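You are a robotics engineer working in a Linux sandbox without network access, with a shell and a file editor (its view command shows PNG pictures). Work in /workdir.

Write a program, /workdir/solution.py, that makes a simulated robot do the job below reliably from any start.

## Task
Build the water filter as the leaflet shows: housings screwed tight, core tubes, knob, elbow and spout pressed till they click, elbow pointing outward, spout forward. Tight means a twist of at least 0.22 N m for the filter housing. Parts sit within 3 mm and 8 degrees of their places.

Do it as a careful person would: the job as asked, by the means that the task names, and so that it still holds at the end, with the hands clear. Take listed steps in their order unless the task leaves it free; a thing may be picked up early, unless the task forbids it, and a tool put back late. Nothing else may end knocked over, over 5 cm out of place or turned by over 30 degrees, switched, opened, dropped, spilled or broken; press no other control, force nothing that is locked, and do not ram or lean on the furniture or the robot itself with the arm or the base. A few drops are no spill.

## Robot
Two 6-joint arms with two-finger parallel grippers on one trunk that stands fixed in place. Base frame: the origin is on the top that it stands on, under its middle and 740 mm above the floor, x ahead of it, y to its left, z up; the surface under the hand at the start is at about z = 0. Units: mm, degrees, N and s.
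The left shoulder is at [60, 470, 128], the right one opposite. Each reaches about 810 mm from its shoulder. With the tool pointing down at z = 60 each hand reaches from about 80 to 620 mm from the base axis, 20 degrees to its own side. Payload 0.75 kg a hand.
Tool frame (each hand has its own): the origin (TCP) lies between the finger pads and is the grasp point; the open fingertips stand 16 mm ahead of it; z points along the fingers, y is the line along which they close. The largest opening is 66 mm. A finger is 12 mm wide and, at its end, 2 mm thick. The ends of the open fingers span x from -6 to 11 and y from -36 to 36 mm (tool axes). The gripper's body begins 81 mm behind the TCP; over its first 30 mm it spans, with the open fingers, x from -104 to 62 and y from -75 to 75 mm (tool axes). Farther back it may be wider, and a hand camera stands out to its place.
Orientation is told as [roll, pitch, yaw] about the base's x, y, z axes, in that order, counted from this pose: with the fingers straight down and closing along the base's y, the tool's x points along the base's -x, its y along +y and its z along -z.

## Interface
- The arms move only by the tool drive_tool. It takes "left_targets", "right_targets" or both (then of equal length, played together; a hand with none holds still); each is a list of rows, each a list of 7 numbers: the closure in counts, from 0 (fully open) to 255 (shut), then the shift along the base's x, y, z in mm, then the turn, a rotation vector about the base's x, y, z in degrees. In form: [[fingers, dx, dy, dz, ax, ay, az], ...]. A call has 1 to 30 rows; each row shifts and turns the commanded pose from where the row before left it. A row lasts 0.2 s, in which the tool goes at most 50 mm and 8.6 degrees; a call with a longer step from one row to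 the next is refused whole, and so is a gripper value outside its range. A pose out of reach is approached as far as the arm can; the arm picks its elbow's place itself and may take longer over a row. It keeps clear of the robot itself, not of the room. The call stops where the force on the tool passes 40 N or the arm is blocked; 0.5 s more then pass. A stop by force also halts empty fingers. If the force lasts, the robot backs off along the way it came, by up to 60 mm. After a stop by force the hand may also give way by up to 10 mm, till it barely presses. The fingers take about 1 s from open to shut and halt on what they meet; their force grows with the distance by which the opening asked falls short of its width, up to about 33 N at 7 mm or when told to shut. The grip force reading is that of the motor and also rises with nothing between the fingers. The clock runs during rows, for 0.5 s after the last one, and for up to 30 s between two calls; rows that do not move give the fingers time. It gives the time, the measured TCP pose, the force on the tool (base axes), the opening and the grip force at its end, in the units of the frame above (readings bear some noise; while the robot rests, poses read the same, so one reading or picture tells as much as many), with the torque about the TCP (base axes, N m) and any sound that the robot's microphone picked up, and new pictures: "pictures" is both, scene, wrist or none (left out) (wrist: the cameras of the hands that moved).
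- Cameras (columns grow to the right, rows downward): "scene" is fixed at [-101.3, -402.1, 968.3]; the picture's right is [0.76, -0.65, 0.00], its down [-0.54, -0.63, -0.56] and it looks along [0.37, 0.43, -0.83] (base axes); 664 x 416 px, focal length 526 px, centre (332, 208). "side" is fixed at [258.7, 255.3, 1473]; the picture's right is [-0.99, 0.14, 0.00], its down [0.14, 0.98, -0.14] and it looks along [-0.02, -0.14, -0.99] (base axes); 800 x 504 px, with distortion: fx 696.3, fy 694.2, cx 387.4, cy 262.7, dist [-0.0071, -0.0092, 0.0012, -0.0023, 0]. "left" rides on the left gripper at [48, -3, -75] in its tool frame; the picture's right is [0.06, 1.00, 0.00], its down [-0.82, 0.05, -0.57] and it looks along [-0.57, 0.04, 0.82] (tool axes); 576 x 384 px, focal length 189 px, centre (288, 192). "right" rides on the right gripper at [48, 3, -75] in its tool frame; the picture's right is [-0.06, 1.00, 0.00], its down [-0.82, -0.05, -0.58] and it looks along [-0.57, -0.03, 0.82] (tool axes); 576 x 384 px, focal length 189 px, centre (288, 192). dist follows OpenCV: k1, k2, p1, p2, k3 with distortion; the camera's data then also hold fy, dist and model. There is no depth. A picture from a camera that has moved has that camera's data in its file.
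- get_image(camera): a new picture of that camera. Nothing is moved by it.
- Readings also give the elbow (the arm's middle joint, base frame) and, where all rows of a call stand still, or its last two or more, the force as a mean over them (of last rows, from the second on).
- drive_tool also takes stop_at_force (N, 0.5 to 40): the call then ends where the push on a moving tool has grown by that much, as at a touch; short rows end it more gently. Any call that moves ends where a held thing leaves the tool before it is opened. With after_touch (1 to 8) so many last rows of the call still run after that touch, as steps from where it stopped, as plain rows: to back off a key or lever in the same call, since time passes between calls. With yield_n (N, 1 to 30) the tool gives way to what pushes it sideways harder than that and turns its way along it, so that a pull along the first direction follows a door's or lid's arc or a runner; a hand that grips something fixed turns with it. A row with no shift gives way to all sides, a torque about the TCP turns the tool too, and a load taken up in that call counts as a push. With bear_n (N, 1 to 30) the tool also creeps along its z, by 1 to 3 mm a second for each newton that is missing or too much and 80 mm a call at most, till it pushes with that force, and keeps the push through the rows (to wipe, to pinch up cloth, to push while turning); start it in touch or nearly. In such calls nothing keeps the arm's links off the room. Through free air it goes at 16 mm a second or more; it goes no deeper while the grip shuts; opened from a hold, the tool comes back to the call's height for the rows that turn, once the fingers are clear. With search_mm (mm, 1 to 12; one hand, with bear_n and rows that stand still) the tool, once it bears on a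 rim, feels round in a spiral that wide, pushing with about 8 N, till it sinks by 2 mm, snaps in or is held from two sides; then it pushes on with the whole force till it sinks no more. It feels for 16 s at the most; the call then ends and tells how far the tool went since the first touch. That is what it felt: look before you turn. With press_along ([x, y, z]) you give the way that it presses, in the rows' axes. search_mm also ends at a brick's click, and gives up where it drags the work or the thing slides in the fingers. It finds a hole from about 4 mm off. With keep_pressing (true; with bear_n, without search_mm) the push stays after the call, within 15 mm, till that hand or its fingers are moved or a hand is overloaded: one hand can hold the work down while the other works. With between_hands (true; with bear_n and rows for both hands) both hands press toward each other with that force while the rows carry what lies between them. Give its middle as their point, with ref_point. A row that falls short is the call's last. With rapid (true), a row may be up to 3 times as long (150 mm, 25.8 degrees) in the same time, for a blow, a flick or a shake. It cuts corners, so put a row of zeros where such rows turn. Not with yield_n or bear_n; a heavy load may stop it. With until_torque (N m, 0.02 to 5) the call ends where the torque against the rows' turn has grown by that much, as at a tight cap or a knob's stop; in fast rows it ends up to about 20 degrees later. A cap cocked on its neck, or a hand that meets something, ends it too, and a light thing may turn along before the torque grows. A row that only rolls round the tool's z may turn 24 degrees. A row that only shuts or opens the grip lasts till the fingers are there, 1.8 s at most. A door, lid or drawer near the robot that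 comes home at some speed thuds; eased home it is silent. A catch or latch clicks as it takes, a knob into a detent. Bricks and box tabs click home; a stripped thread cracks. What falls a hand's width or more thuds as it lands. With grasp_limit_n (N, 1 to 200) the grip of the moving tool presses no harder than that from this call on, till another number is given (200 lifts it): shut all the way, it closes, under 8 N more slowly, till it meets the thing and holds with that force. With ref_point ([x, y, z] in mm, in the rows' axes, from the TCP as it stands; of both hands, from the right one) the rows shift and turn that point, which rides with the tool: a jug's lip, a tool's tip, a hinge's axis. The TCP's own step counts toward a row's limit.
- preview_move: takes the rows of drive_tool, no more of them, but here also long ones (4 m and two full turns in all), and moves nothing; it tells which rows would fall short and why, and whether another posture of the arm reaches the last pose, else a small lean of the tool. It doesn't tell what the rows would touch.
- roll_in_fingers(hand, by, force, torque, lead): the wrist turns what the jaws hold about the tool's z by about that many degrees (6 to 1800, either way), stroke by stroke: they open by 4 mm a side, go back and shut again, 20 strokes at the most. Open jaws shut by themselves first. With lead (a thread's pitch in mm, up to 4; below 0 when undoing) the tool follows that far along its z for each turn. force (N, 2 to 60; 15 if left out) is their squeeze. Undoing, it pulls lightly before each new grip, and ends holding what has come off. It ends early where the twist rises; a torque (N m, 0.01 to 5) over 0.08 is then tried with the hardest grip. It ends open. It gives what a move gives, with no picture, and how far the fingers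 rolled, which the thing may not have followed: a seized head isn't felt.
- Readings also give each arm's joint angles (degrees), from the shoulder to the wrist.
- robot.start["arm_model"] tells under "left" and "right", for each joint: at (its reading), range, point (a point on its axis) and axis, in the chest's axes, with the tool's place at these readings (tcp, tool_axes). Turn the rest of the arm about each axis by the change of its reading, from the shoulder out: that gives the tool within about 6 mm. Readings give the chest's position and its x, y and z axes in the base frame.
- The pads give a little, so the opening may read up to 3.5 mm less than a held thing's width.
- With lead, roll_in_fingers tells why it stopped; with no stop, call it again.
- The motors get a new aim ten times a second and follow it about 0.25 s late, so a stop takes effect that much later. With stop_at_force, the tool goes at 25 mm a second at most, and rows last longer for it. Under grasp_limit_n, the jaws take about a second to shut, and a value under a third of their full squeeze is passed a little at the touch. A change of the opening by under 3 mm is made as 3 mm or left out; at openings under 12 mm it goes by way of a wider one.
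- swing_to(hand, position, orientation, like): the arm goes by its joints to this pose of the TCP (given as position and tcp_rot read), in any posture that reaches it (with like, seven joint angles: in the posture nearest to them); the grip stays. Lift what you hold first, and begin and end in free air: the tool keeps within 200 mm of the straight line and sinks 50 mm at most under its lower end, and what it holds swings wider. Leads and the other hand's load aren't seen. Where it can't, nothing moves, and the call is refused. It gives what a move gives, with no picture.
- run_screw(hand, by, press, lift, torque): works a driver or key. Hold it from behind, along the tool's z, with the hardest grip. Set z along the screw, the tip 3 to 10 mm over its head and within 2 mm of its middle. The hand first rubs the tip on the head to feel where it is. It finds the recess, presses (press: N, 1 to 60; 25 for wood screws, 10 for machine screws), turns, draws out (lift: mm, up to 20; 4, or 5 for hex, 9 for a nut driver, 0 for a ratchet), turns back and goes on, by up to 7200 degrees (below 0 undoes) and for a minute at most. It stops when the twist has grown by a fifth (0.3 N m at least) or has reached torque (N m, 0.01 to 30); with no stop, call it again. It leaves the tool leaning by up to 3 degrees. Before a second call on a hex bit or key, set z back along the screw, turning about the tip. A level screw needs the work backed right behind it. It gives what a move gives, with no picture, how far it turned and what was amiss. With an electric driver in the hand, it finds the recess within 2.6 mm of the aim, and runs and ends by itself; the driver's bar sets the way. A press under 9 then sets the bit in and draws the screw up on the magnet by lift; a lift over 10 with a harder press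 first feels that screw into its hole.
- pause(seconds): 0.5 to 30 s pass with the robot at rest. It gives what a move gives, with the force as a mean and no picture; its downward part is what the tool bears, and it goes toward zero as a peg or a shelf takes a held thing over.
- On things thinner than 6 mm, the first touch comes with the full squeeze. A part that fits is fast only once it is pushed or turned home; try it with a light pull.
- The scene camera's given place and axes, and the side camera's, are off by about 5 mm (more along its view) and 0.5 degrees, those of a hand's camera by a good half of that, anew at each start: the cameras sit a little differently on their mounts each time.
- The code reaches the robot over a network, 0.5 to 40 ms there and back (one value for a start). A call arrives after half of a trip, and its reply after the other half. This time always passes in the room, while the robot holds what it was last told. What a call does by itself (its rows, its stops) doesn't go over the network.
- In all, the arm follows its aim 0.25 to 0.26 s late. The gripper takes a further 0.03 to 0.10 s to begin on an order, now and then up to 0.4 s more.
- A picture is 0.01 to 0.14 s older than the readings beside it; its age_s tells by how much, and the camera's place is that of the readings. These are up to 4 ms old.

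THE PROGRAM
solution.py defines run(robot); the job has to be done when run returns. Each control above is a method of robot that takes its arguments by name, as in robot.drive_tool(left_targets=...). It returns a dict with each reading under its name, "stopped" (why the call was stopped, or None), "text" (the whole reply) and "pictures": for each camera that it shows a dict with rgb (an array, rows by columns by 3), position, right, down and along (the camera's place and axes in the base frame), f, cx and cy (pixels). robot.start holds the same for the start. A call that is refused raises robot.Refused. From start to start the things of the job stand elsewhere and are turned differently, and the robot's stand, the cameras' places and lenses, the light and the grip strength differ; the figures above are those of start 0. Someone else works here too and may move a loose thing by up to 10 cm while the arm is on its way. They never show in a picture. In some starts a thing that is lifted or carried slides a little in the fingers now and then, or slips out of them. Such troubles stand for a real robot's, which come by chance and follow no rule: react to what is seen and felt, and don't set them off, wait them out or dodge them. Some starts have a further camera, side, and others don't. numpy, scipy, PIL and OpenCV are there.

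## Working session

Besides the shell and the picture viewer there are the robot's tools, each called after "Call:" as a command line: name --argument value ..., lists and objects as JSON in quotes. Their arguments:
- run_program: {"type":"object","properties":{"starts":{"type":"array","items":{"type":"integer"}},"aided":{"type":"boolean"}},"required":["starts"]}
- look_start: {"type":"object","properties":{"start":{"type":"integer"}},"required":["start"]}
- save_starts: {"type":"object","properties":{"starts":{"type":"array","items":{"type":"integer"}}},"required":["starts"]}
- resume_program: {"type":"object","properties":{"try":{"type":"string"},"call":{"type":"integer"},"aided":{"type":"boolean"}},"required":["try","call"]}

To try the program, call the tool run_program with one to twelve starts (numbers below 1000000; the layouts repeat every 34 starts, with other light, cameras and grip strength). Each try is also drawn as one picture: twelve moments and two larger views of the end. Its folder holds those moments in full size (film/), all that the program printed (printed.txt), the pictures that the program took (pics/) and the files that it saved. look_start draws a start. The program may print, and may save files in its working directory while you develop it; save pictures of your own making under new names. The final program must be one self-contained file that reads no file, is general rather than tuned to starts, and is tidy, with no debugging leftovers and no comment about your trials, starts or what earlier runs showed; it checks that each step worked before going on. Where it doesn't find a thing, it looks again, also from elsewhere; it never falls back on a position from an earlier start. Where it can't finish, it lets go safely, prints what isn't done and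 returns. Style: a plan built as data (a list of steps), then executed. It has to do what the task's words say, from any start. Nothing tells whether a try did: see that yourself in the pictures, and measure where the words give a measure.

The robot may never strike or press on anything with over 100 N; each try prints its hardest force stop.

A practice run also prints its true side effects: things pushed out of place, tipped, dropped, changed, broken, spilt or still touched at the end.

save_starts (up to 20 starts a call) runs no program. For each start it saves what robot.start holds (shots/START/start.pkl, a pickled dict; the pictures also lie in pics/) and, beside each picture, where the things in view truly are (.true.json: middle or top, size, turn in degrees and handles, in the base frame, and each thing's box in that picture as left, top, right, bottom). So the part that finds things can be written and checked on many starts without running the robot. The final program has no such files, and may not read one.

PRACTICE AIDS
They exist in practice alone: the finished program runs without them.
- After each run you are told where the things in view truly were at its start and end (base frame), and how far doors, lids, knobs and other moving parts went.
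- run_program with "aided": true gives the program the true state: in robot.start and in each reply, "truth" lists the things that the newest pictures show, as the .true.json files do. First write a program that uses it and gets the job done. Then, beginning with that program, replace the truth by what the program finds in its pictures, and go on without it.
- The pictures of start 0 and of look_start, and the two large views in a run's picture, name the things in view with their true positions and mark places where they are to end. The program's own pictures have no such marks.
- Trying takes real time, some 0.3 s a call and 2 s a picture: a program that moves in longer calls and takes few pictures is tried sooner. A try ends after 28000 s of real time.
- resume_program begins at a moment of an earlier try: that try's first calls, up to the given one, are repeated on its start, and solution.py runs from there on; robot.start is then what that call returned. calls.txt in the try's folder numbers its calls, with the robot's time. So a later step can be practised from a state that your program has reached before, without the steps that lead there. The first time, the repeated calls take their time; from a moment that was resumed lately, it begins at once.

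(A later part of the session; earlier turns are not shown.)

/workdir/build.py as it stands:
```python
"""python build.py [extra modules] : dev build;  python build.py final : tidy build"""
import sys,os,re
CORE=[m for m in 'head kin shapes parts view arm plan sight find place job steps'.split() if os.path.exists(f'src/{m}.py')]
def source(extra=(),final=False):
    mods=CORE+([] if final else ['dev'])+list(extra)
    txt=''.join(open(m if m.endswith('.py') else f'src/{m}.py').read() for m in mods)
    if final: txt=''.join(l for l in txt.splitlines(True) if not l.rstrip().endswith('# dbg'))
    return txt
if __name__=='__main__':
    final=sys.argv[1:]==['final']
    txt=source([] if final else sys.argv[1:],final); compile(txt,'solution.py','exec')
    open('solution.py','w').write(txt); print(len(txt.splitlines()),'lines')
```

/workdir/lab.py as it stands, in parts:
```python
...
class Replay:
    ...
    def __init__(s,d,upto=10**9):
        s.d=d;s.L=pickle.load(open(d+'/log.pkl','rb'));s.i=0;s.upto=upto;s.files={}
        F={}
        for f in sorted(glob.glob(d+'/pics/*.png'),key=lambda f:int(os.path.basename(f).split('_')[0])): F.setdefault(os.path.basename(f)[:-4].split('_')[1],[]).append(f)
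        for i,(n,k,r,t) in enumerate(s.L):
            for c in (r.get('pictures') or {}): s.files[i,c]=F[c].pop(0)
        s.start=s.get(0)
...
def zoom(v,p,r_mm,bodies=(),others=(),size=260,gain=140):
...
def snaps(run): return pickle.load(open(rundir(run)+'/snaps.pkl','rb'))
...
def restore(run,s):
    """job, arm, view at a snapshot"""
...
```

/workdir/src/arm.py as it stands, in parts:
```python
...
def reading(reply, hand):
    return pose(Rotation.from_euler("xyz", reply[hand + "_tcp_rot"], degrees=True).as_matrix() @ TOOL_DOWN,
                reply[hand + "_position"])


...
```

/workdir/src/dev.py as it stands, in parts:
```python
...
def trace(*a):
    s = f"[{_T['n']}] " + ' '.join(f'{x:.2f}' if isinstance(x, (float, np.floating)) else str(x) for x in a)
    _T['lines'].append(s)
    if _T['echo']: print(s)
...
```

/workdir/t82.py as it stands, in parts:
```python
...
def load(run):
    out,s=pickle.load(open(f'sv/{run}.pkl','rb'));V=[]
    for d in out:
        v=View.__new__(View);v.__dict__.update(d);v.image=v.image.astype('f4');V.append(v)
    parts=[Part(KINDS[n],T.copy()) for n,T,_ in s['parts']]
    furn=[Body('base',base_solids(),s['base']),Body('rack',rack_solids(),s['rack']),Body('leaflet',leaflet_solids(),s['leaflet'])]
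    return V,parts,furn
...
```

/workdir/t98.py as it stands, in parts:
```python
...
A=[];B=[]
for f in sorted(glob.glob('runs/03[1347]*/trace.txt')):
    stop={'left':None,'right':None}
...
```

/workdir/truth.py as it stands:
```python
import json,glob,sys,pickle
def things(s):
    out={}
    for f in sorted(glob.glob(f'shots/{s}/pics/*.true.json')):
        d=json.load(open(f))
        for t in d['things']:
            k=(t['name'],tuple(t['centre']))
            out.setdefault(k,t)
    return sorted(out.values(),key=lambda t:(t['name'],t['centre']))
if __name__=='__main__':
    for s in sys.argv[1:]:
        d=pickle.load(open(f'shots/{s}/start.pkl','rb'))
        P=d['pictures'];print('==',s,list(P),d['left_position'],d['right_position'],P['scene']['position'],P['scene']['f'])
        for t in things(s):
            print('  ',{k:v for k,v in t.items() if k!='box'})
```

Call:
run_program --starts '[102,105,106,107,108,111,112,113]'

```text
start 102: the program ran to its end; ended at 1665 s after 615 calls; force stops 0; side effects: none; picture: runs/041_start102/film.png
truly, at the start (base frame, mm): filter base middle [308.0, 10.0, 29.0], turned -90.0 degrees; seal ring middle [205.0, 358.0, 19.0], turned -80.0 degrees; white cartridge middle [268.0, -252.0, 35.0], turned 70.0 degrees; top disc middle [431.0, -78.0, 8.0], turned -8.0 degrees; seal ring middle [298.0, 375.0, 19.0], turned -80.0 degrees; black cartridge middle [478.0, -140.0, 35.0], turned 0.0 degrees; top disc middle [150.0, -1.0, 8.0], turned 37.0 degrees; seal ring middle [392.0, 392.0, 19.0], turned -80.0 degrees; green cartridge middle [189.0, -149.0, 35.0], turned 152.0 degrees; top disc middle [440.0, 6.0, 8.0], turned 3.0 degrees; inlet strainer middle [451.0, -393.0, 9.0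], turned -61.0 degrees; check valve middle [485.0, -48.0, 9.0], turned 33.0 degrees; core tube middle [205.0, 270.0, 62.0], turned -80.0 degrees; filter housing middle [71.0, -149.0, 28.0], turned -92.0 degrees; core tube middle [259.0, 279.0, 62.0], turned -80.0 degrees; filter housing middle [376.0, -305.0, 28.0], turned -26.0 degrees
truly, at the end (base frame, mm): filter base middle [308.0, 10.0, 29.0], turned -90.0 degrees; seal ring middle [205.0, 358.0, 19.0], turned -80.0 degrees; white cartridge middle [275.0, -274.0, 18.0], turned 144.0 degrees; top disc middle [431.0, -78.0, 8.0], turned -8.0 degrees; seal ring middle [298.0, 375.0, 19.0], turned -80.0 degrees; black cartridge middle [478.0, -140.0, 35.0], turned 0.0 degrees; top disc middle [150.0, -1.0, 8.0], turned 37.0 degrees; seal ring middle [392.0, 392.0, 19.0], turned -80.0 degrees; green cartridge middle [199.0, 45.0, 35.0], turned -75.0 degrees; top disc middle [440.0, 6.0, 8.0], turned 3.0 degrees; inlet strainer middle [451.0, -393.0, 9.0], turned -61.0 degrees; check valve middle [485.0, -48.0, 9.0], turned 33.0 degrees; core tube middle [205.0, 270.0, 62.0], turned -80.0 degrees; filter housing middle [71.0, -149.0, 28.0], turned -92.0 degrees; core tube middle [259.0, 279.0, 62.0], turned -80.0 degrees; filter housing middle [347.0, -315.0, 58.0], turned 97.0 degrees
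sediment housing ok@76+48['stopped in row 6 (left hand)'] ok@129+22 ok@156+23
carbon housing ok@210+23 ok@238+61['the housing sits badly in th']
mineral housing ok@319+21 ok@345+8
spout LOST@438+134['no spout is to be seen', 'there is no way to bring the']
mineral cartridge ok@587+8 ok@600+7
calls 615 real 1519 cpu 231

start 105: the program ran to its end; ended at 1682 s after 683 calls; force stops 0; side effects: filter housing0 on the floor; picture: runs/041_start105/film.png
truly, at the start (base frame, mm): filter base middle [299.0, 13.0, 29.0], turned -90.0 degrees; seal ring middle [278.0, 332.0, 19.0], turned -90.0 degrees; white cartridge middle [182.0, -358.0, 35.0], turned 137.0 degrees; top disc middle [122.0, 348.0, 8.0], turned -21.0 degrees; seal ring middle [373.0, 332.0, 19.0], turned -90.0 degrees; black cartridge middle [184.0, -90.0, 35.0], turned 109.0 degrees; top disc middle [433.0, 105.0, 8.0], turned -44.0 degrees; seal ring middle [468.0, 332.0, 19.0], turned -90.0 degrees; green cartridge middle [127.0, 0.0, 35.0], turned 146.0 degrees; top disc middle [435.0, -129.0, 8.0], turned 180.0 degrees; inlet strainer middle [543.0, -245.0, 9.0], turned 57.0 degrees; check valve middle [503.0, 150.0, 9.0], turned -79.0 degrees; core tube middle [263.0, 245.0, 62.0], turned -90.0 degrees; filter housing middle [175.0, -281.0, 28.0], turned 178.0 degrees; core tube middle [318.0, 245.0, 62.0], turned -90.0 degrees; filter housing middle [299.0, -275.0, 28.0], turned -87.0 degrees
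truly, at the end (base frame, mm): filter base middle [299.0, 13.0, 29.0], turned -90.0 degrees; seal ring middle [278.0, 332.0, 19.0], turned -90.0 degrees; white cartridge middle [182.0, -358.0, 35.0], turned 137.0 degrees; top disc middle [122.0, 348.0, 8.0], turned -21.0 degrees; seal ring middle [373.0, 332.0, 19.0], turned -90.0 degrees; black cartridge middle [167.0, -94.0, 35.0], turned 145.0 degrees; top disc middle [433.0, 105.0, 8.0], turned -44.0 degrees; seal ring middle [468.0, 332.0, 19.0], turned -90.0 degrees; green cartridge middle [165.0, 2.0, 35.0], turned 135.0 degrees; top disc middle [435.0, -129.0, 8.0], turned 180.0 degrees; inlet strainer middle [543.0, -245.0, 9.0], turned 57.0 degrees; check valve middle [503.0, 150.0, 9.0], turned -79.0 degrees; core tube middle [263.0, 245.0, 62.0], turned -90.0 degrees; filter housing middle [-167.0, 237.0, -712.0], turned -81.0 degrees; core tube middle [318.0, 245.0, 62.0], turned -90.0 degrees; filter housing middle [299.0, -275.0, 28.0], turned -87.0 degrees
sediment housing ok@60+22 ok@87+30 ok@122+37
carbon housing ok@179+38 ok@222+40
mineral housing LOST@286+131['no housing is to be seen']
spout ok@475+35 ok@515+42 ok@562+9
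mineral cartridge ok@588+42 ok@635+40
calls 683 real 1578 cpu 200

start 106: the program ran to its end; ended at 2185 s after 802 calls; force stops 0; side effects: none; picture: runs/041_start106/film.png
truly, at the start (base frame, mm): filter base middle [253.0, 17.0, 29.0], turned -98.0 degrees; seal ring middle [228.0, 332.0, 19.0], turned -90.0 degrees; white cartridge middle [384.0, -119.0, 35.0], turned 75.0 degrees; top disc middle [508.0, 287.0, 8.0], turned 82.0 degrees; seal ring middle [323.0, 332.0, 19.0], turned -90.0 degrees; black cartridge middle [410.0, -206.0, 35.0], turned 30.0 degrees; top disc middle [407.0, 61.0, 8.0], turned 162.0 degrees; seal ring middle [418.0, 332.0, 19.0], turned -90.0 degrees; green cartridge middle [49.0, -147.0, 35.0], turned 77.0 degrees; top disc middle [306.0, -200.0, 8.0], turned 156.0 degrees; inlet strainer middle [87.0, -26.0, 9.0], turned -73.0 degrees; check valve middle [142.0, -206.0, 9.0], turned 116.0 degrees; core tube middle [213.0, 245.0, 62.0], turned -90.0 degrees; filter housing middle [123.0, -286.0, 28.0], turned 103.0 degrees; core tube middle [268.0, 245.0, 62.0], turned -90.0 degrees; filter housing middle [509.0, -298.0, 28.0], turned 88.0 degrees
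truly, at the end (base frame, mm): filter base middle [253.0, 17.0, 29.0], turned -98.0 degrees; seal ring middle [227.0, 331.0, 19.0], turned -90.0 degrees; white cartridge middle [384.0, -119.0, 35.0], turned 75.0 degrees; top disc middle [508.0, 287.0, 8.0], turned 82.0 degrees; seal ring middle [323.0, 331.0, 19.0], turned -90.0 degrees; black cartridge middle [412.0, -206.0, 35.0], turned 30.0 degrees; top disc middle [407.0, 61.0, 8.0], turned 162.0 degrees; seal ring middle [418.0, 332.0, 19.0], turned -90.0 degrees; green cartridge middle [378.0, -285.0, 35.0], turned 103.0 degrees; top disc middle [301.0, -180.0, 8.0], turned 149.0 degrees; check valve middle [142.0, -206.0, 9.0], turned 116.0 degrees; core tube middle [214.0, 244.0, 62.0], turned -90.0 degrees; filter housing middle [76.0, -17.0, 28.0], turned 171.0 degrees; core tube middle [262.0, 244.0, 62.0], turned -85.0 degrees; filter housing middle [169.0, -286.0, 58.0], turned 115.0 degrees; core tube middle [329.0, 243.0, 62.0], turned -93.0 degrees
sediment housing ok@60+35 ok@100+36 LOST@141+121['no housing is to be seen']
carbon housing LOST@285+83['a pose was out of reach', 'no housing is to be seen']
mineral housing ok@406+21 ok@432+22
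spout ok@505+46 LOST@556+151['no spout is to be seen']
mineral cartridge ok@718+36 ok@759+35
calls 802 real 2048 cpu 234

start 107: the program ran to its end; ended at 1996 s after 800 calls; force stops 3, the hardest at 40 N; side effects: none; picture: runs/041_start107/film.png
truly, at the start (base frame, mm): filter base middle [328.0, -18.0, 29.0], turned -90.0 degrees; seal ring middle [227.0, 356.0, 19.0], turned -77.0 degrees; white cartridge middle [494.0, -37.0, 35.0], turned -77.0 degrees; top disc middle [206.0, 125.0, 8.0], turned 10.0 degrees; seal ring middle [320.0, 377.0, 19.0], turned -77.0 degrees; black cartridge middle [480.0, -152.0, 35.0], turned -48.0 degrees; top disc middle [483.0, 169.0, 8.0], turned -5.0 degrees; seal ring middle [412.0, 398.0, 19.0], turned -77.0 degrees; green cartridge middle [227.0, -274.0, 35.0], turned -85.0 degrees; top disc middle [477.0, 31.0, 8.0], turned -28.0 degrees; inlet strainer middle [371.0, -248.0, 9.0], turned 114.0 degrees; check valve middle [308.0, 175.0, 9.0], turned -44.0 degrees; core tube middle [232.0, 267.0, 62.0], turned -77.0 degrees; filter housing middle [470.0, -275.0, 28.0], turned 117.0 degrees; core tube middle [285.0, 280.0, 62.0], turned -77.0 degrees; filter housing middle [170.0, -17.0, 28.0], turned -8.0 degrees
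truly, at the end (base frame, mm): filter base middle [328.0, -18.0, 29.0], turned -90.0 degrees; seal ring middle [227.0, 356.0, 19.0], turned -77.0 degrees; white cartridge middle [514.0, -41.0, 35.0], turned -87.0 degrees; top disc middle [145.0, 193.0, 8.0], turned 49.0 degrees; seal ring middle [320.0, 377.0, 19.0], turned -77.0 degrees; black cartridge middle [486.0, -156.0, 35.0], turned -46.0 degrees; top disc middle [483.0, 169.0, 8.0], turned -5.0 degrees; seal ring middle [412.0, 398.0, 19.0], turned -77.0 degrees; green cartridge middle [295.0, -257.0, 35.0], turned 1.0 degrees; top disc middle [477.0, 31.0, 8.0], turned -28.0 degrees; inlet strainer middle [371.0, -248.0, 9.0], turned 114.0 degrees; check valve middle [308.0, 175.0, 9.0], turned -44.0 degrees; core tube middle [236.0, 270.0, 62.0], turned -76.0 degrees; filter housing middle [176.0, -3.0, 58.0], turned 116.0 degrees; core tube middle [285.0, 280.0, 62.0], turned -77.0 degrees; filter housing middle [205.0, 109.0, 28.0], turned 96.0 degrees
sediment housing ok@58+38 ok@101+9 ok@115+19
carbon housing ok@154+36 LOST@195+125['no housing is to be seen']
mineral housing ok@344+46['stopped in row 8 (right hand'] ok@395+21
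spout ok@504+105['no spout is to be seen'] ok@614+62['something keeps the fingers '] ok@681+37
mineral cartridge ok@735+45 ok@785+7
calls 800 real 1874 cpu 249

start 108: the program ran to its end; ended at 1465 s after 571 calls; force stops 0; side effects: none; picture: runs/041_start108/film.png
truly, at the start (base frame, mm): filter base middle [236.0, -53.0, 29.0], turned 2.0 degrees; seal ring middle [243.0, 334.0, 19.0], turned -98.0 degrees; white cartridge middle [301.0, -173.0, 35.0], turned 84.0 degrees; top disc middle [270.0, 116.0, 8.0], turned 55.0 degrees; seal ring middle [338.0, 321.0, 19.0], turned -98.0 degrees; black cartridge middle [462.0, -108.0, 35.0], turned -110.0 degrees; top disc middle [419.0, 137.0, 8.0], turned -82.0 degrees; seal ring middle [432.0, 308.0, 19.0], turned -98.0 degrees; green cartridge middle [379.0, -267.0, 35.0], turned -138.0 degrees; top disc middle [379.0, 64.0, 8.0], turned -23.0 degrees; inlet strainer middle [213.0, 111.0, 9.0], turned 54.0 degrees; check valve middle [449.0, -333.0, 9.0], turned -163.0 degrees; core tube middle [217.0, 250.0, 62.0], turned -98.0 degrees; filter housing middle [177.0, -258.0, 28.0], turned -158.0 degrees; core tube middle [271.0, 242.0, 62.0], turned -98.0 degrees; filter housing middle [333.0, -352.0, 28.0], turned 176.0 degrees
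truly, at the end (base frame, mm): filter base middle [236.0, -53.0, 29.0], turned 2.0 degrees; seal ring middle [243.0, 334.0, 19.0], turned -98.0 degrees; white cartridge middle [299.0, -172.0, 35.0], turned 84.0 degrees; top disc middle [270.0, 116.0, 8.0], turned 55.0 degrees; seal ring middle [338.0, 321.0, 19.0], turned -98.0 degrees; black cartridge middle [462.0, -111.0, 35.0], turned -109.0 degrees; top disc middle [419.0, 137.0, 8.0], turned -82.0 degrees; seal ring middle [432.0, 308.0, 19.0], turned -98.0 degrees; green cartridge middle [225.0, -209.0, 35.0], turned 82.0 degrees; top disc middle [379.0, 64.0, 8.0], turned -23.0 degrees; inlet strainer middle [210.0, 148.0, 9.0], turned 45.0 degrees; check valve middle [449.0, -333.0, 9.0], turned -163.0 degrees; core tube middle [217.0, 250.0, 62.0], turned -98.0 degrees; filter housing middle [155.0, 113.0, 28.0], turned 52.0 degrees; core tube middle [271.0, 242.0, 62.0], turned -98.0 degrees; filter housing middle [223.0, 59.0, 58.0], turned 24.0 degrees
sediment housing ok@55+7 ok@67+8 ok@80+9
carbon housing LOST@106+142['no housing is to be seen']
mineral housing ok@272+7 ok@284+21
spout ok@352+9 ok@366+42 ok@413+70
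mineral cartridge ok@506+19 ok@530+33
calls 571 real 1314 cpu 193

start 111: the program ran to its end; ended at 2335 s after 823 calls; force stops 0; side effects: none; picture: runs/041_start111/film.png
truly, at the start (base frame, mm): filter base middle [250.0, 48.0, 29.0], turned -92.0 degrees; seal ring middle [228.0, 382.0, 19.0], turned -90.0 degrees; white cartridge middle [374.0, -119.0, 35.0], turned -31.0 degrees; top disc middle [407.0, 208.0, 8.0], turned 13.0 degrees; seal ring middle [323.0, 382.0, 19.0], turned -90.0 degrees; black cartridge middle [75.0, -72.0, 35.0], turned 133.0 degrees; top disc middle [367.0, 97.0, 8.0], turned -100.0 degrees; seal ring middle [418.0, 382.0, 19.0], turned -90.0 degrees; green cartridge middle [337.0, -199.0, 35.0], turned -87.0 degrees; top disc middle [387.0, 2.0, 8.0], turned -167.0 degrees; inlet strainer middle [124.0, 4.0, 9.0], turned -19.0 degrees; check valve middle [422.0, 60.0, 9.0], turned 0.0 degrees; core tube middle [213.0, 295.0, 62.0], turned -90.0 degrees; filter housing middle [107.0, -314.0, 28.0], turned -167.0 degrees; core tube middle [268.0, 295.0, 62.0], turned -90.0 degrees; filter housing middle [251.0, -291.0, 28.0], turned -115.0 degrees
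truly, at the end (base frame, mm): filter base middle [250.0, 48.0, 29.0], turned -92.0 degrees; seal ring middle [228.0, 382.0, 19.0], turned -90.0 degrees; white cartridge middle [426.0, -155.0, 35.0], turned -38.0 degrees; top disc middle [407.0, 208.0, 8.0], turned 13.0 degrees; seal ring middle [323.0, 382.0, 19.0], turned -90.0 degrees; black cartridge middle [66.0, -229.0, 19.0], turned -75.0 degrees; top disc middle [367.0, 97.0, 8.0], turned -100.0 degrees; seal ring middle [418.0, 382.0, 19.0], turned -90.0 degrees; green cartridge middle [334.0, -191.0, 35.0], turned 15.0 degrees; top disc middle [387.0, 2.0, 8.0], turned -167.0 degrees; inlet strainer middle [124.0, 4.0, 9.0], turned -19.0 degrees; check valve middle [422.0, 60.0, 9.0], turned 0.0 degrees; core tube middle [213.0, 295.0, 62.0], turned -90.0 degrees; filter housing middle [112.0, -329.0, 28.0], turned -79.0 degrees; core tube middle [268.0, 295.0, 62.0], turned -90.0 degrees; filter housing middle [73.0, 252.0, 28.0], turned 100.0 degrees
sediment housing ok@57+60 ok@122+23 ok@150+52
carbon housing LOST@220+126['no housing is to be seen']
mineral housing ok@386+63 ok@454+36
spout LOST@528+176['no spout is to be seen']
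mineral cartridge ok@716+52 ok@773+41
calls 823 real 2196 cpu 281

start 112: the program ran to its end; ended at 3448 s after 1122 calls; force stops 3, the hardest at 58 N; side effects: filter green on the floor; picture: runs/041_start112/film.png
truly, at the start (base frame, mm): filter base middle [239.0, 105.0, 29.0], turned -80.0 degrees; seal ring middle [278.0, 432.0, 19.0], turned -90.0 degrees; white cartridge middle [328.0, -126.0, 35.0], turned 14.0 degrees; top disc middle [510.0, 524.0, 8.0], turned -51.0 degrees; seal ring middle [373.0, 432.0, 19.0], turned -90.0 degrees; black cartridge middle [418.0, 155.0, 35.0], turned 179.0 degrees; top disc middle [476.0, -32.0, 8.0], turned -50.0 degrees; seal ring middle [468.0, 432.0, 19.0], turned -90.0 degrees; green cartridge middle [463.0, 82.0, 35.0], turned 124.0 degrees; top disc middle [384.0, -8.0, 8.0], turned -86.0 degrees; inlet strainer middle [457.0, 233.0, 9.0], turned 54.0 degrees; check valve middle [503.0, 233.0, 9.0], turned -119.0 degrees; core tube middle [263.0, 345.0, 62.0], turned -90.0 degrees; filter housing middle [120.0, -181.0, 28.0], turned -152.0 degrees; core tube middle [318.0, 345.0, 62.0], turned -90.0 degrees; filter housing middle [371.0, -229.0, 28.0], turned -138.0 degrees
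truly, at the end (base frame, mm): filter base middle [239.0, 105.0, 29.0], turned -80.0 degrees; seal ring middle [278.0, 432.0, 19.0], turned -90.0 degrees; white cartridge middle [350.0, -117.0, 35.0], turned 12.0 degrees; top disc middle [510.0, 524.0, 8.0], turned -51.0 degrees; seal ring middle [373.0, 432.0, 19.0], turned -90.0 degrees; black cartridge middle [426.0, 167.0, 35.0], turned -168.0 degrees; top disc middle [479.0, -34.0, 8.0], turned -51.0 degrees; seal ring middle [468.0, 432.0, 19.0], turned -90.0 degrees; top disc middle [439.0, -77.0, 8.0], turned -88.0 degrees; inlet strainer middle [466.0, 302.0, 8.0], turned 89.0 degrees; check valve middle [503.0, 233.0, 9.0], turned -119.0 degrees; core tube middle [263.0, 345.0, 62.0], turned -90.0 degrees; filter housing middle [359.0, 265.0, 28.0], turned 75.0 degrees; core tube middle [318.0, 345.0, 62.0], turned -90.0 degrees; filter housing middle [389.0, -247.0, 28.0], turned -46.0 degrees; core tube middle [373.0, 345.0, 62.0], turned -90.0 degrees
sediment housing LOST@59+179['no housing is to be seen']
carbon housing ok@282+43['stopped in row 8 (left hand)'] ok@330+38
mineral housing ok@389+101['something keeps the fingers '] ok@495+50
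spout ok@564+53 LOST@622+245['no spout is to be seen']
mineral cartridge ok@878+131['no green cartridge is to be ', 'stopped in row 4 (right hand', 'there is no way to bring the'] LOST@1014+108['no green cartridge is to be ']
calls 1122 real 2969 cpu 465

start 113: the program ran to its end; ended at 2174 s after 720 calls; force stops 0; side effects: none; picture: runs/041_start113/film.png
truly, at the start (base frame, mm): filter base middle [308.0, 60.0, 29.0], turned -90.0 degrees; seal ring middle [270.0, 395.0, 19.0], turned -90.0 degrees; white cartridge middle [264.0, -215.0, 35.0], turned 3.0 degrees; top disc middle [419.0, 76.0, 8.0], turned -129.0 degrees; seal ring middle [365.0, 395.0, 19.0], turned -90.0 degrees; black cartridge middle [197.0, -45.0, 35.0], turned -121.0 degrees; top disc middle [432.0, -64.0, 8.0], turned 126.0 degrees; seal ring middle [460.0, 396.0, 19.0], turned -90.0 degrees; green cartridge middle [497.0, -304.0, 35.0], turned 128.0 degrees; top disc middle [550.0, -226.0, 8.0], turned 112.0 degrees; inlet strainer middle [388.0, -135.0, 9.0], turned -3.0 degrees; check valve middle [189.0, 63.0, 9.0], turned -40.0 degrees; core tube middle [255.0, 308.0, 62.0], turned -90.0 degrees; filter housing middle [124.0, -58.0, 28.0], turned 118.0 degrees; core tube middle [310.0, 308.0, 62.0], turned -90.0 degrees; filter housing middle [364.0, -251.0, 28.0], turned 95.0 degrees
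truly, at the end (base frame, mm): filter base middle [308.0, 60.0, 29.0], turned -90.0 degrees; seal ring middle [270.0, 395.0, 19.0], turned -90.0 degrees; white cartridge middle [264.0, -215.0, 35.0], turned 3.0 degrees; top disc middle [419.0, 76.0, 8.0], turned -129.0 degrees; seal ring middle [365.0, 395.0, 19.0], turned -90.0 degrees; black cartridge middle [195.0, -47.0, 35.0], turned -117.0 degrees; top disc middle [432.0, -64.0, 8.0], turned 126.0 degrees; seal ring middle [460.0, 396.0, 19.0], turned -90.0 degrees; green cartridge middle [174.0, 118.0, 35.0], turned -161.0 degrees; top disc middle [550.0, -226.0, 8.0], turned 112.0 degrees; inlet strainer middle [388.0, -135.0, 9.0], turned -3.0 degrees; check valve middle [178.0, -67.0, 9.0], turned 104.0 degrees; core tube middle [255.0, 308.0, 62.0], turned -90.0 degrees; filter housing middle [80.0, -81.0, 28.0], turned -153.0 degrees; core tube middle [310.0, 308.0, 62.0], turned -90.0 degrees; filter housing middle [427.0, -211.0, 58.0], turned 65.0 degrees
sediment housing LOST@57+164['no housing is to be seen']
carbon housing ok@250+9 ok@264+51
mineral housing ok@333+56['a pose was out of reach'] ok@394+8
spout ok@437+29 LOST@471+187['no spout is to be seen']
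mineral cartridge ok@672+25 ok@702+9
calls 720 real 1918 cpu 314
```

```bash
cd /workdir && cat > t103.py <<'E'
exec(open('lab.py').read())
import re
ims=[]
for d in sorted(glob.glob('runs/041_*')):
    L=open(d+'/trace.txt').read().split('\n');R=Replay(d)
    for i,l in enumerate(L):
        if '] LOST' in l:
            n=int(l[1:l.index(']')]);dr=[x for x in L[:i] if 'DROPPED' in x][-1];n0=int(dr[1:dr.index(']')])
            k=[a for a,c in R.files if c=='scene' and n0<a<=n][0]
            im=cv2.imread(R.files[k,'scene']);p=R.L[k][2]['pictures']['scene']
            tip=np.array([float(x) for x in re.search(r'\[([-\d. ]+)\]\s*$',dr).group(1).split()])
            q=tip*(1,1,0)-p['position'];uv=np.array([q@p['right'],q@p['down']])/(q@p['along'])*p['f']+(p['cx'],p['cy'])
            cv2.circle(im,tuple(uv.astype(int).tolist()),5,(255,0,255),1)
            im=im[20:400,90:590].copy();cv2.putText(im,f"{d[-3:]} {n0} {l.split('LOST')[1][:18]}",(4,16),0,.55,(0,255,255),2);ims.append(im);print(d,dr,k)
while len(ims)%4: ims.append(0*ims[0])
rows=[np.hstack(ims[i:i+4]) for i in range(0,len(ims),4)]
cv2.imwrite('v/a.png',np.vstack(rows[:2]));cv2.imwrite('v/b.png',np.vstack(rows[2:]))
E
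python t103.py
```

```text
runs/041_start102 [438] DROPPED spout [275.47  29.04  93.62] 468
runs/041_start105 [286] DROPPED mineral housing [200.44 119.06  59.66] 308
runs/041_start106 [141] DROPPED sediment housing [304.99 293.26 142.33] 162
runs/041_start106 [285] DROPPED carbon housing [261.04  -7.84 152.09] 322
runs/041_start106 [556] DROPPED spout [253.36 -72.06  88.25] 581
runs/041_start107 [195] DROPPED carbon housing [279.26 -94.68 102.65] 217
runs/041_start108 [106] DROPPED carbon housing [192.61 -93.26 116.76] 128
runs/041_start111 [220] DROPPED carbon housing [225.17  80.1  128.33] 245
runs/041_start111 [528] DROPPED spout [254.32 -42.78  96.3 ] 553
runs/041_start112 [59] DROPPED sediment housing [276.4  164.41 108.43] 83
runs/041_start112 [622] DROPPED spout [259.79 -50.13  84.14] 648
runs/041_start112 [1014] DROPPED mineral cartridge [268.55 -80.79 107.9 ] 1036
runs/041_start113 [57] DROPPED sediment housing [281.58 101.89 120.51] 81
runs/041_start113 [471] DROPPED spout [322.33 -80.86  88.57] 495
```

View /workdir/v/a.png

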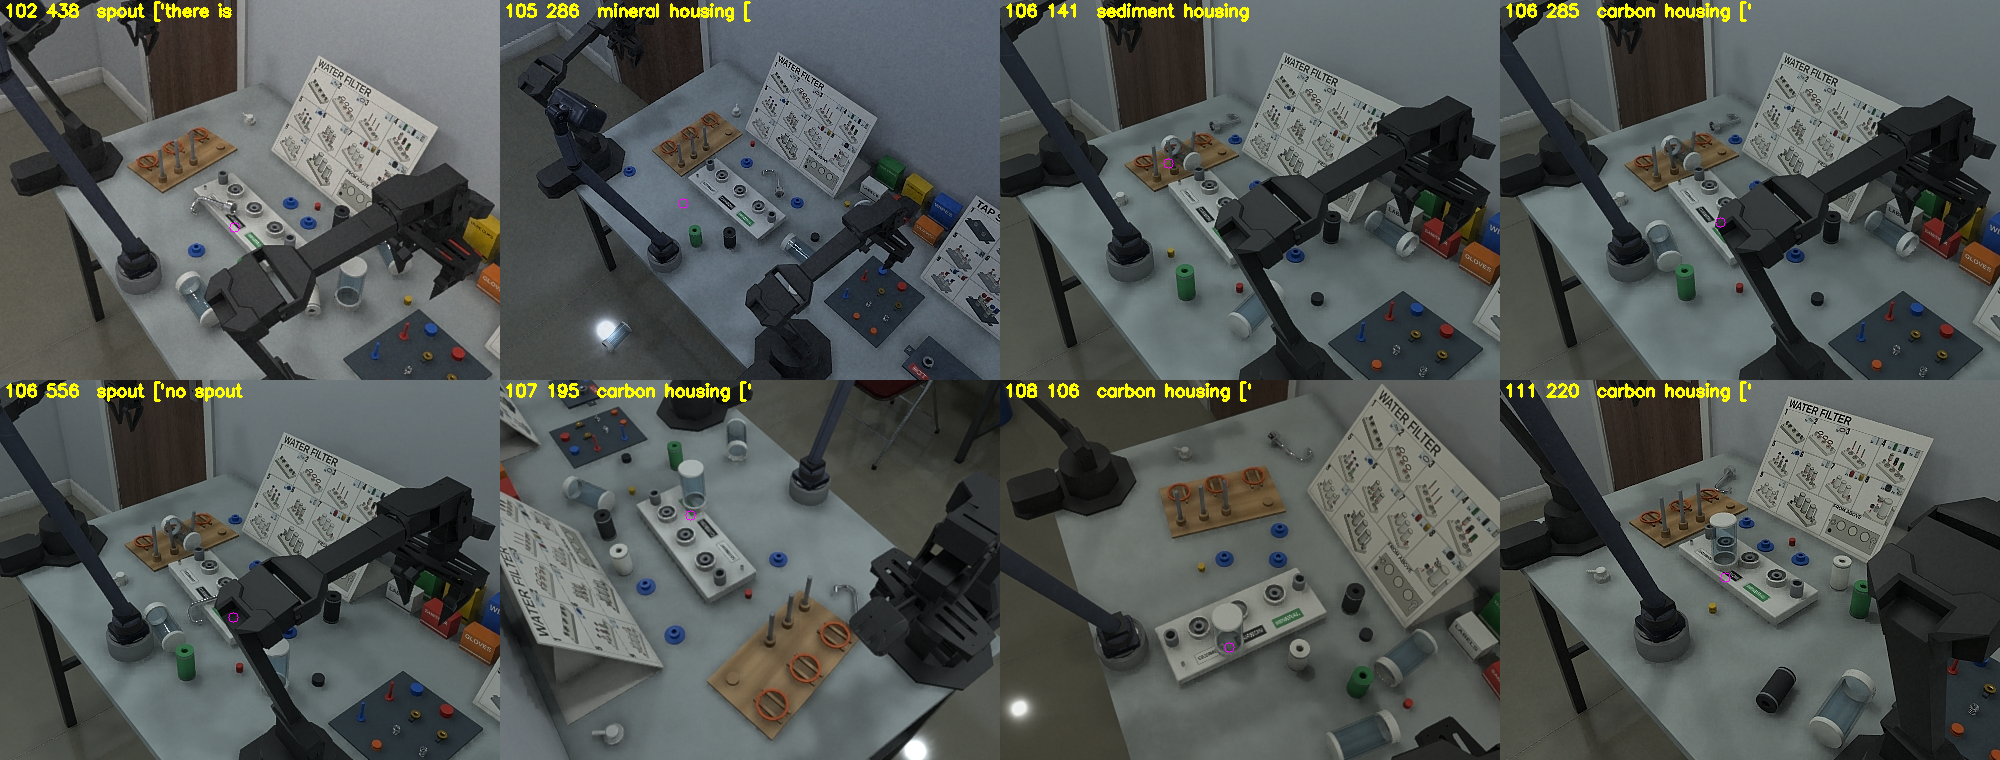

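View /workdir/v/b.png

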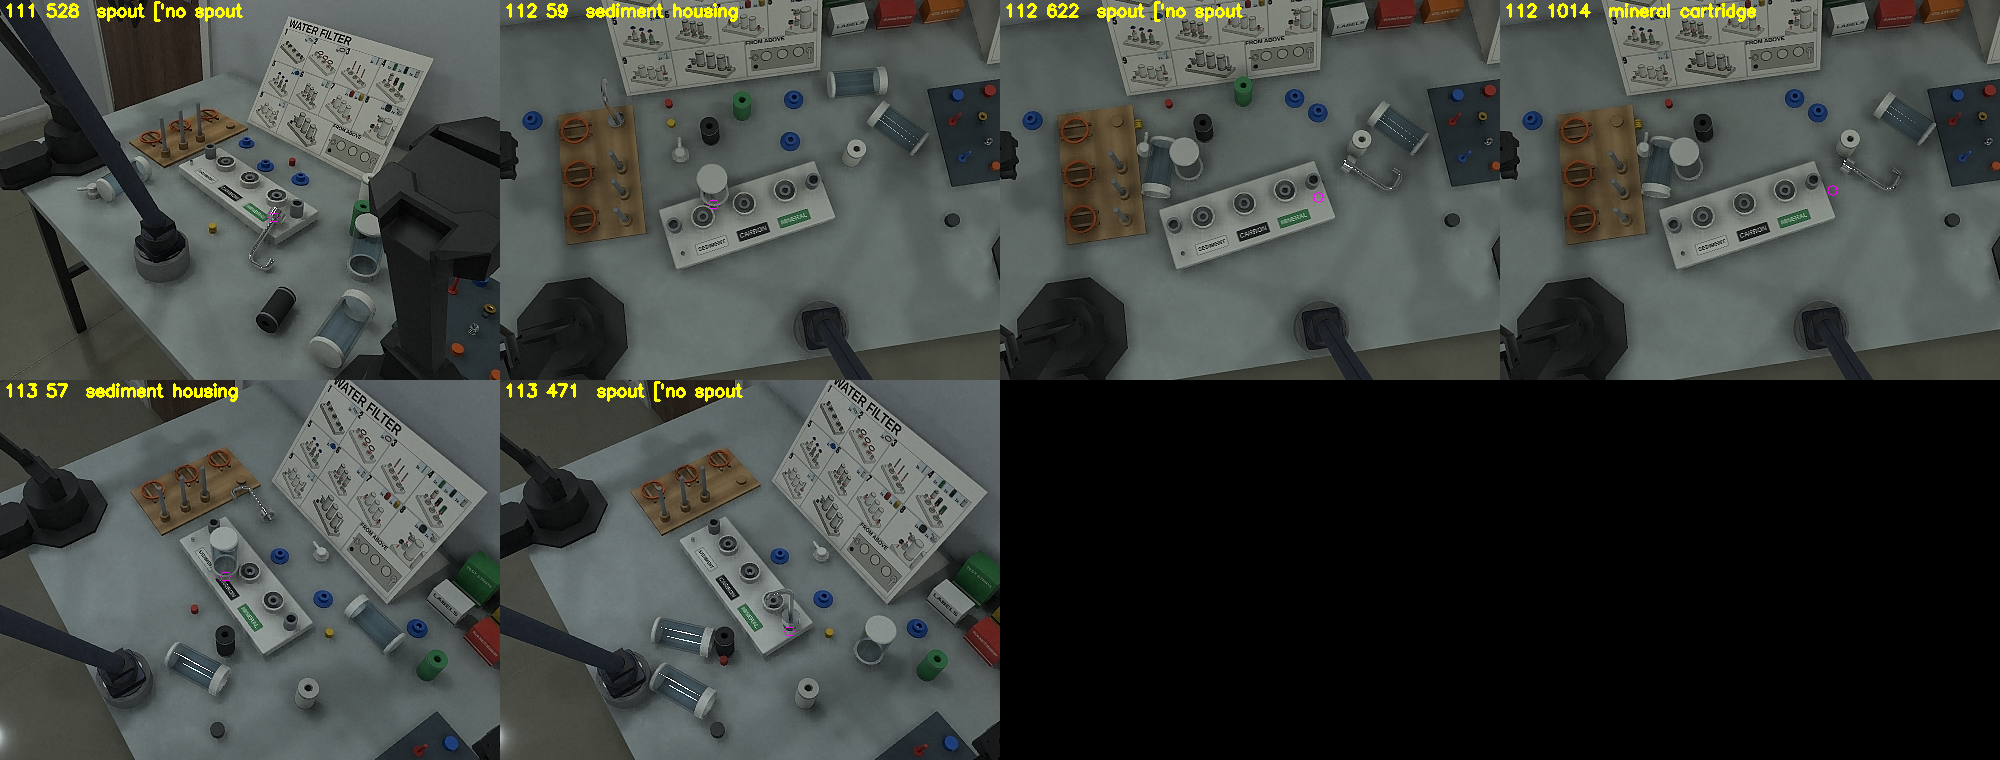

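```bash
cd /workdir && cat > t104.py <<'E'
import glob,pickle,re,numpy as np
for d in sorted(glob.glob('runs/02[5-9]*')+glob.glob('runs/03[0-9]*')+glob.glob('runs/041*')):
    try: T=open(d+'/trace.txt').read()
    except: continue
    hits=re.findall(r'\[(\d+)\] TROUBLE (.*?) stopped in row (\d+) \((\w+) hand\): the held',T)
    if not hits: continue
    L=pickle.load(open(d+'/log.pkl','rb'))
    for n,w,row,h in hits:
        n=int(n);g=[int(x) for x in re.findall(r'\[(\d+)\] gripped',T) if int(x)<n][-1]
        print(d[5:],w,'calls since grip',n-g,'dt %.1f'%(L[n][2]['t']-L[g][2]['t']),np.round(L[g][2][h+'_position']),np.round(L[n][2][h+'_position']))
E
python t104.py
cat > t105.py <<'E'
exec(open('lab.py').read())
CASES=[('102',438),('106',556),('111',528),('112',622),('113',471)]
rows=[]
for s,n0 in CASES:
    run='041_start'+s
    S=[x for x in snaps(run) if x['tag']=='near' and x['n']>n0][:5]
    V=[restore(run,x)[2] for x in S]
    rows.append(np.hstack([zoom(v,(*S[0]['point'][:2],20),170,size=300) for v in V]))
cv2.imwrite('v/a.png',np.vstack(rows))
E
python t105.py
```

```text
025_start21 sediment housing calls since grip 1 dt 2.3 [404. 127. 113.] [406. 128. 144.]
026_start35 sediment housing calls since grip 2 dt 4.6 [ 106. -223.   26.] [ 102. -222.  152.]
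026_start35 spout calls since grip 1 dt 2.1 [575. 405.  15.] [575. 405.  48.]
026_start39 carbon housing calls since grip 2 dt 4.6 [ 466. -267.   33.] [ 465. -265.  162.]
028_start70 mineral core tube calls since grip 10 dt 18.3 [150.  72.  23.] [312. -64. 113.]
033_start116 spout calls since grip 1 dt 2.3 [165. -77.  24.] [164. -76.  62.]
033_start120 sediment housing calls since grip 1 dt 2.6 [ 127. -226.   28.] [ 128. -223.   70.]
033_start135 mineral seal ring calls since grip 2 dt 5.1 [138. -57.  23.] [305. -87.  77.]
034_start121 carbon housing calls since grip 1 dt 2.5 [  32. -214.   33.] [  32. -212.   74.]
034_start121 spout calls since grip 2 dt 7.2 [478. -67.   5.] [461.  11.  77.]
034_start126 carbon housing calls since grip 1 dt 2.7 [ 120. -228.   21.] [ 125. -224.   61.]
034_start133 sediment housing calls since grip 2 dt 4.6 [453.  87. 109.] [452.  92. 247.]
034_start133 mineral housing calls since grip 2 dt 4.8 [ 187. -100.   31.] [186. -88. 198.]
037_start144 sediment housing calls since grip 2 dt 4.7 [202.  16. 113.] [201.  19. 274.]
038_start190 carbon housing calls since grip 2 dt 4.9 [ 514. -350.   28.] [ 539. -341.  132.]
038_start190 spout calls since grip 2 dt 4.4 [173. 140.  21.] [175. 137. 137.]
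038_start197 mineral cartridge calls since grip 2 dt 4.0 [ 507. -327.   57.] [ 508. -330.  151.]
041_start102 sediment housing calls since grip 1 dt 2.5 [448. 125.  35.] [449. 124.  76.]
041_start102 carbon housing calls since grip 1 dt 2.1 [166.  93. 114.] [166.  93. 149.]
```

View /workdir/v/a.png

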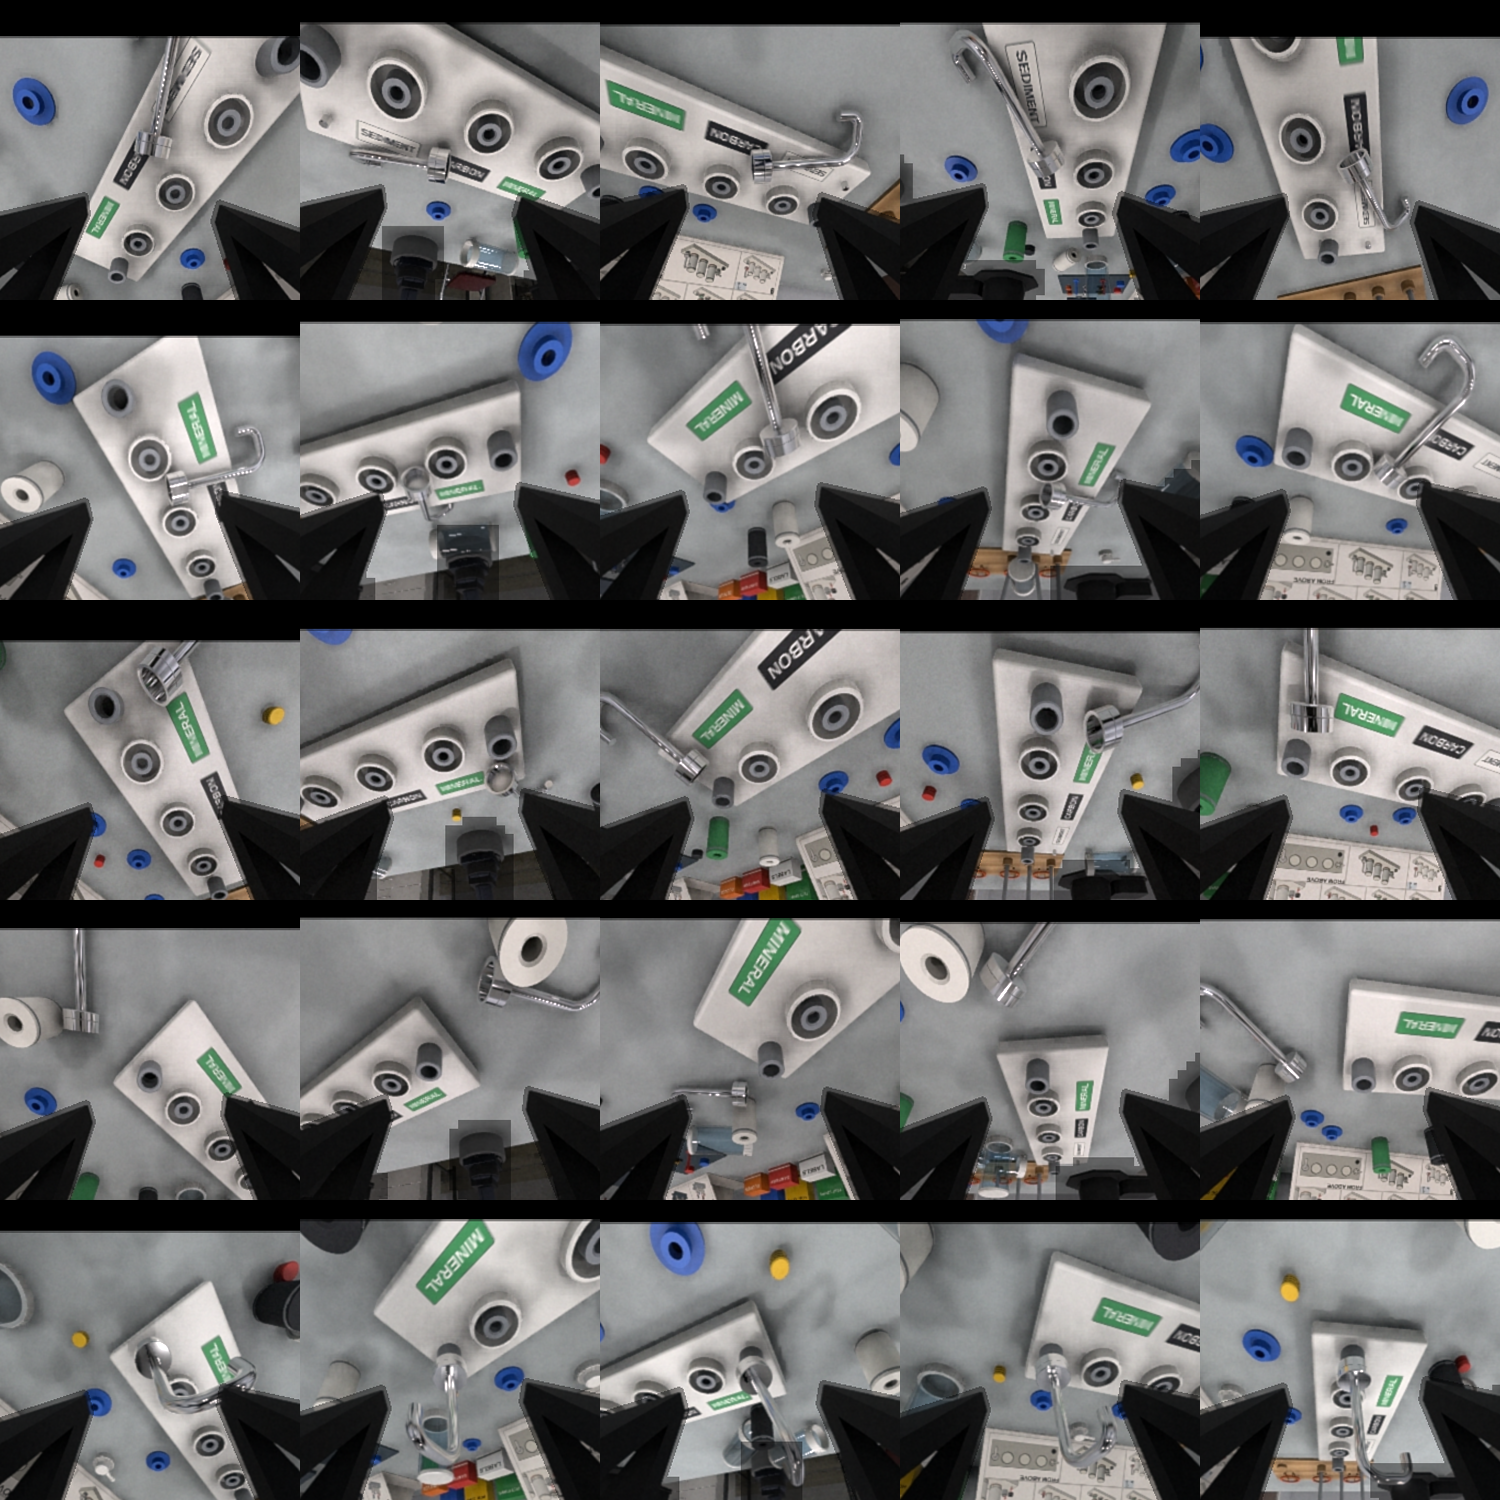

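```bash
cd /workdir && cat src/sight.py; grep -n "def textured" -A16 src/view.py
```

```text
# ---------------------------------------------------------------- the cameras

FINGER_OUTLINE = np.array([(21.1, 29.8, -48), (8.3, 0.5, 16.8), (-1.4, 0, 15.3), (-27.2, 7.1, -56)])


def finger_outline(width, side):
    """Corners of one finger's silhouette, in the tool frame."""
    return (FINGER_OUTLINE + (0, width / 2, 0)) * (1, side, 1)


def table_colour(views):
    """The usual colour of the work top in some views of one camera."""
    x, y = np.meshgrid(np.arange(60, 480, 12.0), np.arange(-400, 400, 12.0))
    points, samples = np.c_[x.ravel(), y.ravel(), 0 * x.ravel()], []
    for view in views:
        pixels = view.project(points)
        samples.append(view.colours(pixels[view.sees(pixels)]) * view.white)
    samples = np.vstack(samples)
    plain = (samples.min(1) > 0.6 * samples.max(1)) & (samples.mean(1) > 40)
    return np.percentile(samples[plain], 45, axis=0) if plain.sum() > 20 else views[0].white


def hide_fingers(view, tool, width):
    for side in (1, -1):
        corners = view.project(apply(tool, finger_outline(width, side)))
        border = view.middle[0] + 400 * side
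        polygon = np.vstack([(border, corners[0, 1] - 25), corners, (corners[3, 0], 500), (border, 500)]).astype(np.int32)
        cv2.fillPoly(view.usable, [polygon], 0)
        cv2.polylines(view.usable, [polygon], True, 0, 5)


def hide_bodies(view, bodies):
    h, w = view.usable.shape
    u, v = np.meshgrid(np.arange(4, w, 8.0), np.arange(4, h, 8.0))
    covered = (cast(bodies, view.eye, view.rays(np.c_[u.ravel(), v.ravel()]))[2] >= 0).reshape(u.shape).astype(np.uint8)
    view.usable[cv2.resize(cv2.dilate(covered, np.ones((3, 3))), (w, h), interpolation=cv2.INTER_NEAREST) > 0] = 0


def fit_mount(views, mount, width):
    """A hand camera's true pose in its tool frame, from the outline of the fingers."""
    view = copy.copy(views[0])
    view.image, view.T = np.median([v.image for v in views], axis=0), mount
    points, ways = [], []
    for side in (1, -1):
        corners = finger_outline(width, side)
        for a, b, shares in zip(corners, corners[1:], ((0.15, 0.93, 16), (0.25, 0.75, 4), (0.06, 0.9, 16))):
            points.append(a + np.linspace(*shares)[:, None] * (b - a))
            ways += [side * unit(b - a)] * shares[2]
    points, x = np.vstack(points), np.zeros(6)
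    for reach in (16, 10, 5, 3, 2):
        view.T = nudged(mount, x)
        pixels = view.project(points)
        along = view.project(points + 0.2 * np.array(ways)) - pixels
        normal = np.c_[-along[:, 1], along[:, 0]] / np.linalg.norm(along, axis=1, keepdims=True)
        shifts = np.arange(-reach, reach + 0.1, 0.5)
        grey = {d: view.colours(pixels + (shifts[:, None, None] + d) * normal).mean(-1) for d in (-2, -1, 1, 2)}
        shift, height = peaks((grey[1] - grey[-1]) * (grey[-2] < 0.45 * grey[2]), shifts)
        found = pixels + shift[:, None] * normal
        x = solve(lambda y: np.sum((view.pixels(apply(inv(nudged(mount, y)), points)) - found) * normal, axis=1),
                  2.0 * (height > 0.12), x, (3, 3, 3, 0.3, 0.3, 0.3), 0.3 * reach)
    trace("mount", x, np.mean(height > 0.12))  # dbg
    return nudged(mount, x)


def locate(view, body, others, reach):
    """A body's pose as one hand camera sees it, when the camera's aim may be off by reach pixels."""
    coarse = view.blurred(1.2)
    edges, shifts = Edges(coarse, body, others, 5, stride=2), np.arange(-reach, reach + 1, 3) / view.f
    turns = Rotation.from_rotvec(list(itertools.product(shifts, shifts, np.radians((-6, -3, 0, 3, 6))))).as_matrix()
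    poses = view.T @ np.array([pose(R) for R in turns]) @ inv(view.T) @ body.T
    best = body.moved(poses[edges.support(poses).argmax()])
    return fit([view], best, others, (20, 20, 20, 8, 8, 8), widths=(6, 4, 3, 2, 1.5, 1.5))


def calibrate(arms, base, sightings):
    """Fit the joints' offsets and the base's place to sightings of it: (arm, joint readings, base's pose in the camera)."""
    def place(x):
        return nudged(base.T, np.array([x[0], x[1], 0, 0, 0, x[2]]))

    def misses(x):
        offsets = dict(zip(arms, x[3:].reshape(-1, 6)))
        return np.concatenate([difference(arm.kin.forward(q + offsets[arm]) @ arm.mount @ seen, place(x), (0, 0, BASE_TOP))
                               / (1, 1, 1, 0.35, 0.35, 0.3) for arm, q, seen in sightings])

    x = np.r_[0, 0, 0, np.concatenate([arm.offset for arm in arms])]
    for scale in (30, 8, 3, 3):
        x = solve(misses, 1.0, x, [12, 12, 3] + [2, 0.8, 0.8, 4, 2.5, 4] * len(arms), scale)
    for arm, offset in zip(arms, x[3:].reshape(-1, 6)):
        arm.offset = offset
    trace("calibrated", len(sightings), x, misses(x).reshape(-1, 6).std(0))  # dbg
    return place(x)
39:    def textured(self):
40-        """The picture with a fourth channel, which is 1 where it is smooth and 0.7 where it is not."""
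41-        grey = self.image.mean(-1)
42-        broad = cv2.GaussianBlur(grey, (0, 0), 2.5)
43-        detail = np.abs(cv2.GaussianBlur(grey, (0, 0), 0.7) - broad) / np.maximum(broad, 0.5)
44-        return np.dstack([self.image, 1 - np.minimum(6 * cv2.GaussianBlur(detail, (0, 0), 1.5), 0.3)])
45-
46-    def pixels(self, local):
47-        return self.middle + self.f * local[..., :2] / np.maximum(local[..., 2:], 1.0)
48-
49-    def project(self, points):
50-        return self.pixels((np.asarray(points, float) - self.eye) @ self.T[:3, :3])
51-
52-    def rays(self, pixels):
53-        d = np.c_[(pixels - self.middle) / self.f, np.ones(len(pixels))] @ self.T[:3, :3].T
54-        return d / np.linalg.norm(d, axis=1, keepdims=True)
55-
```

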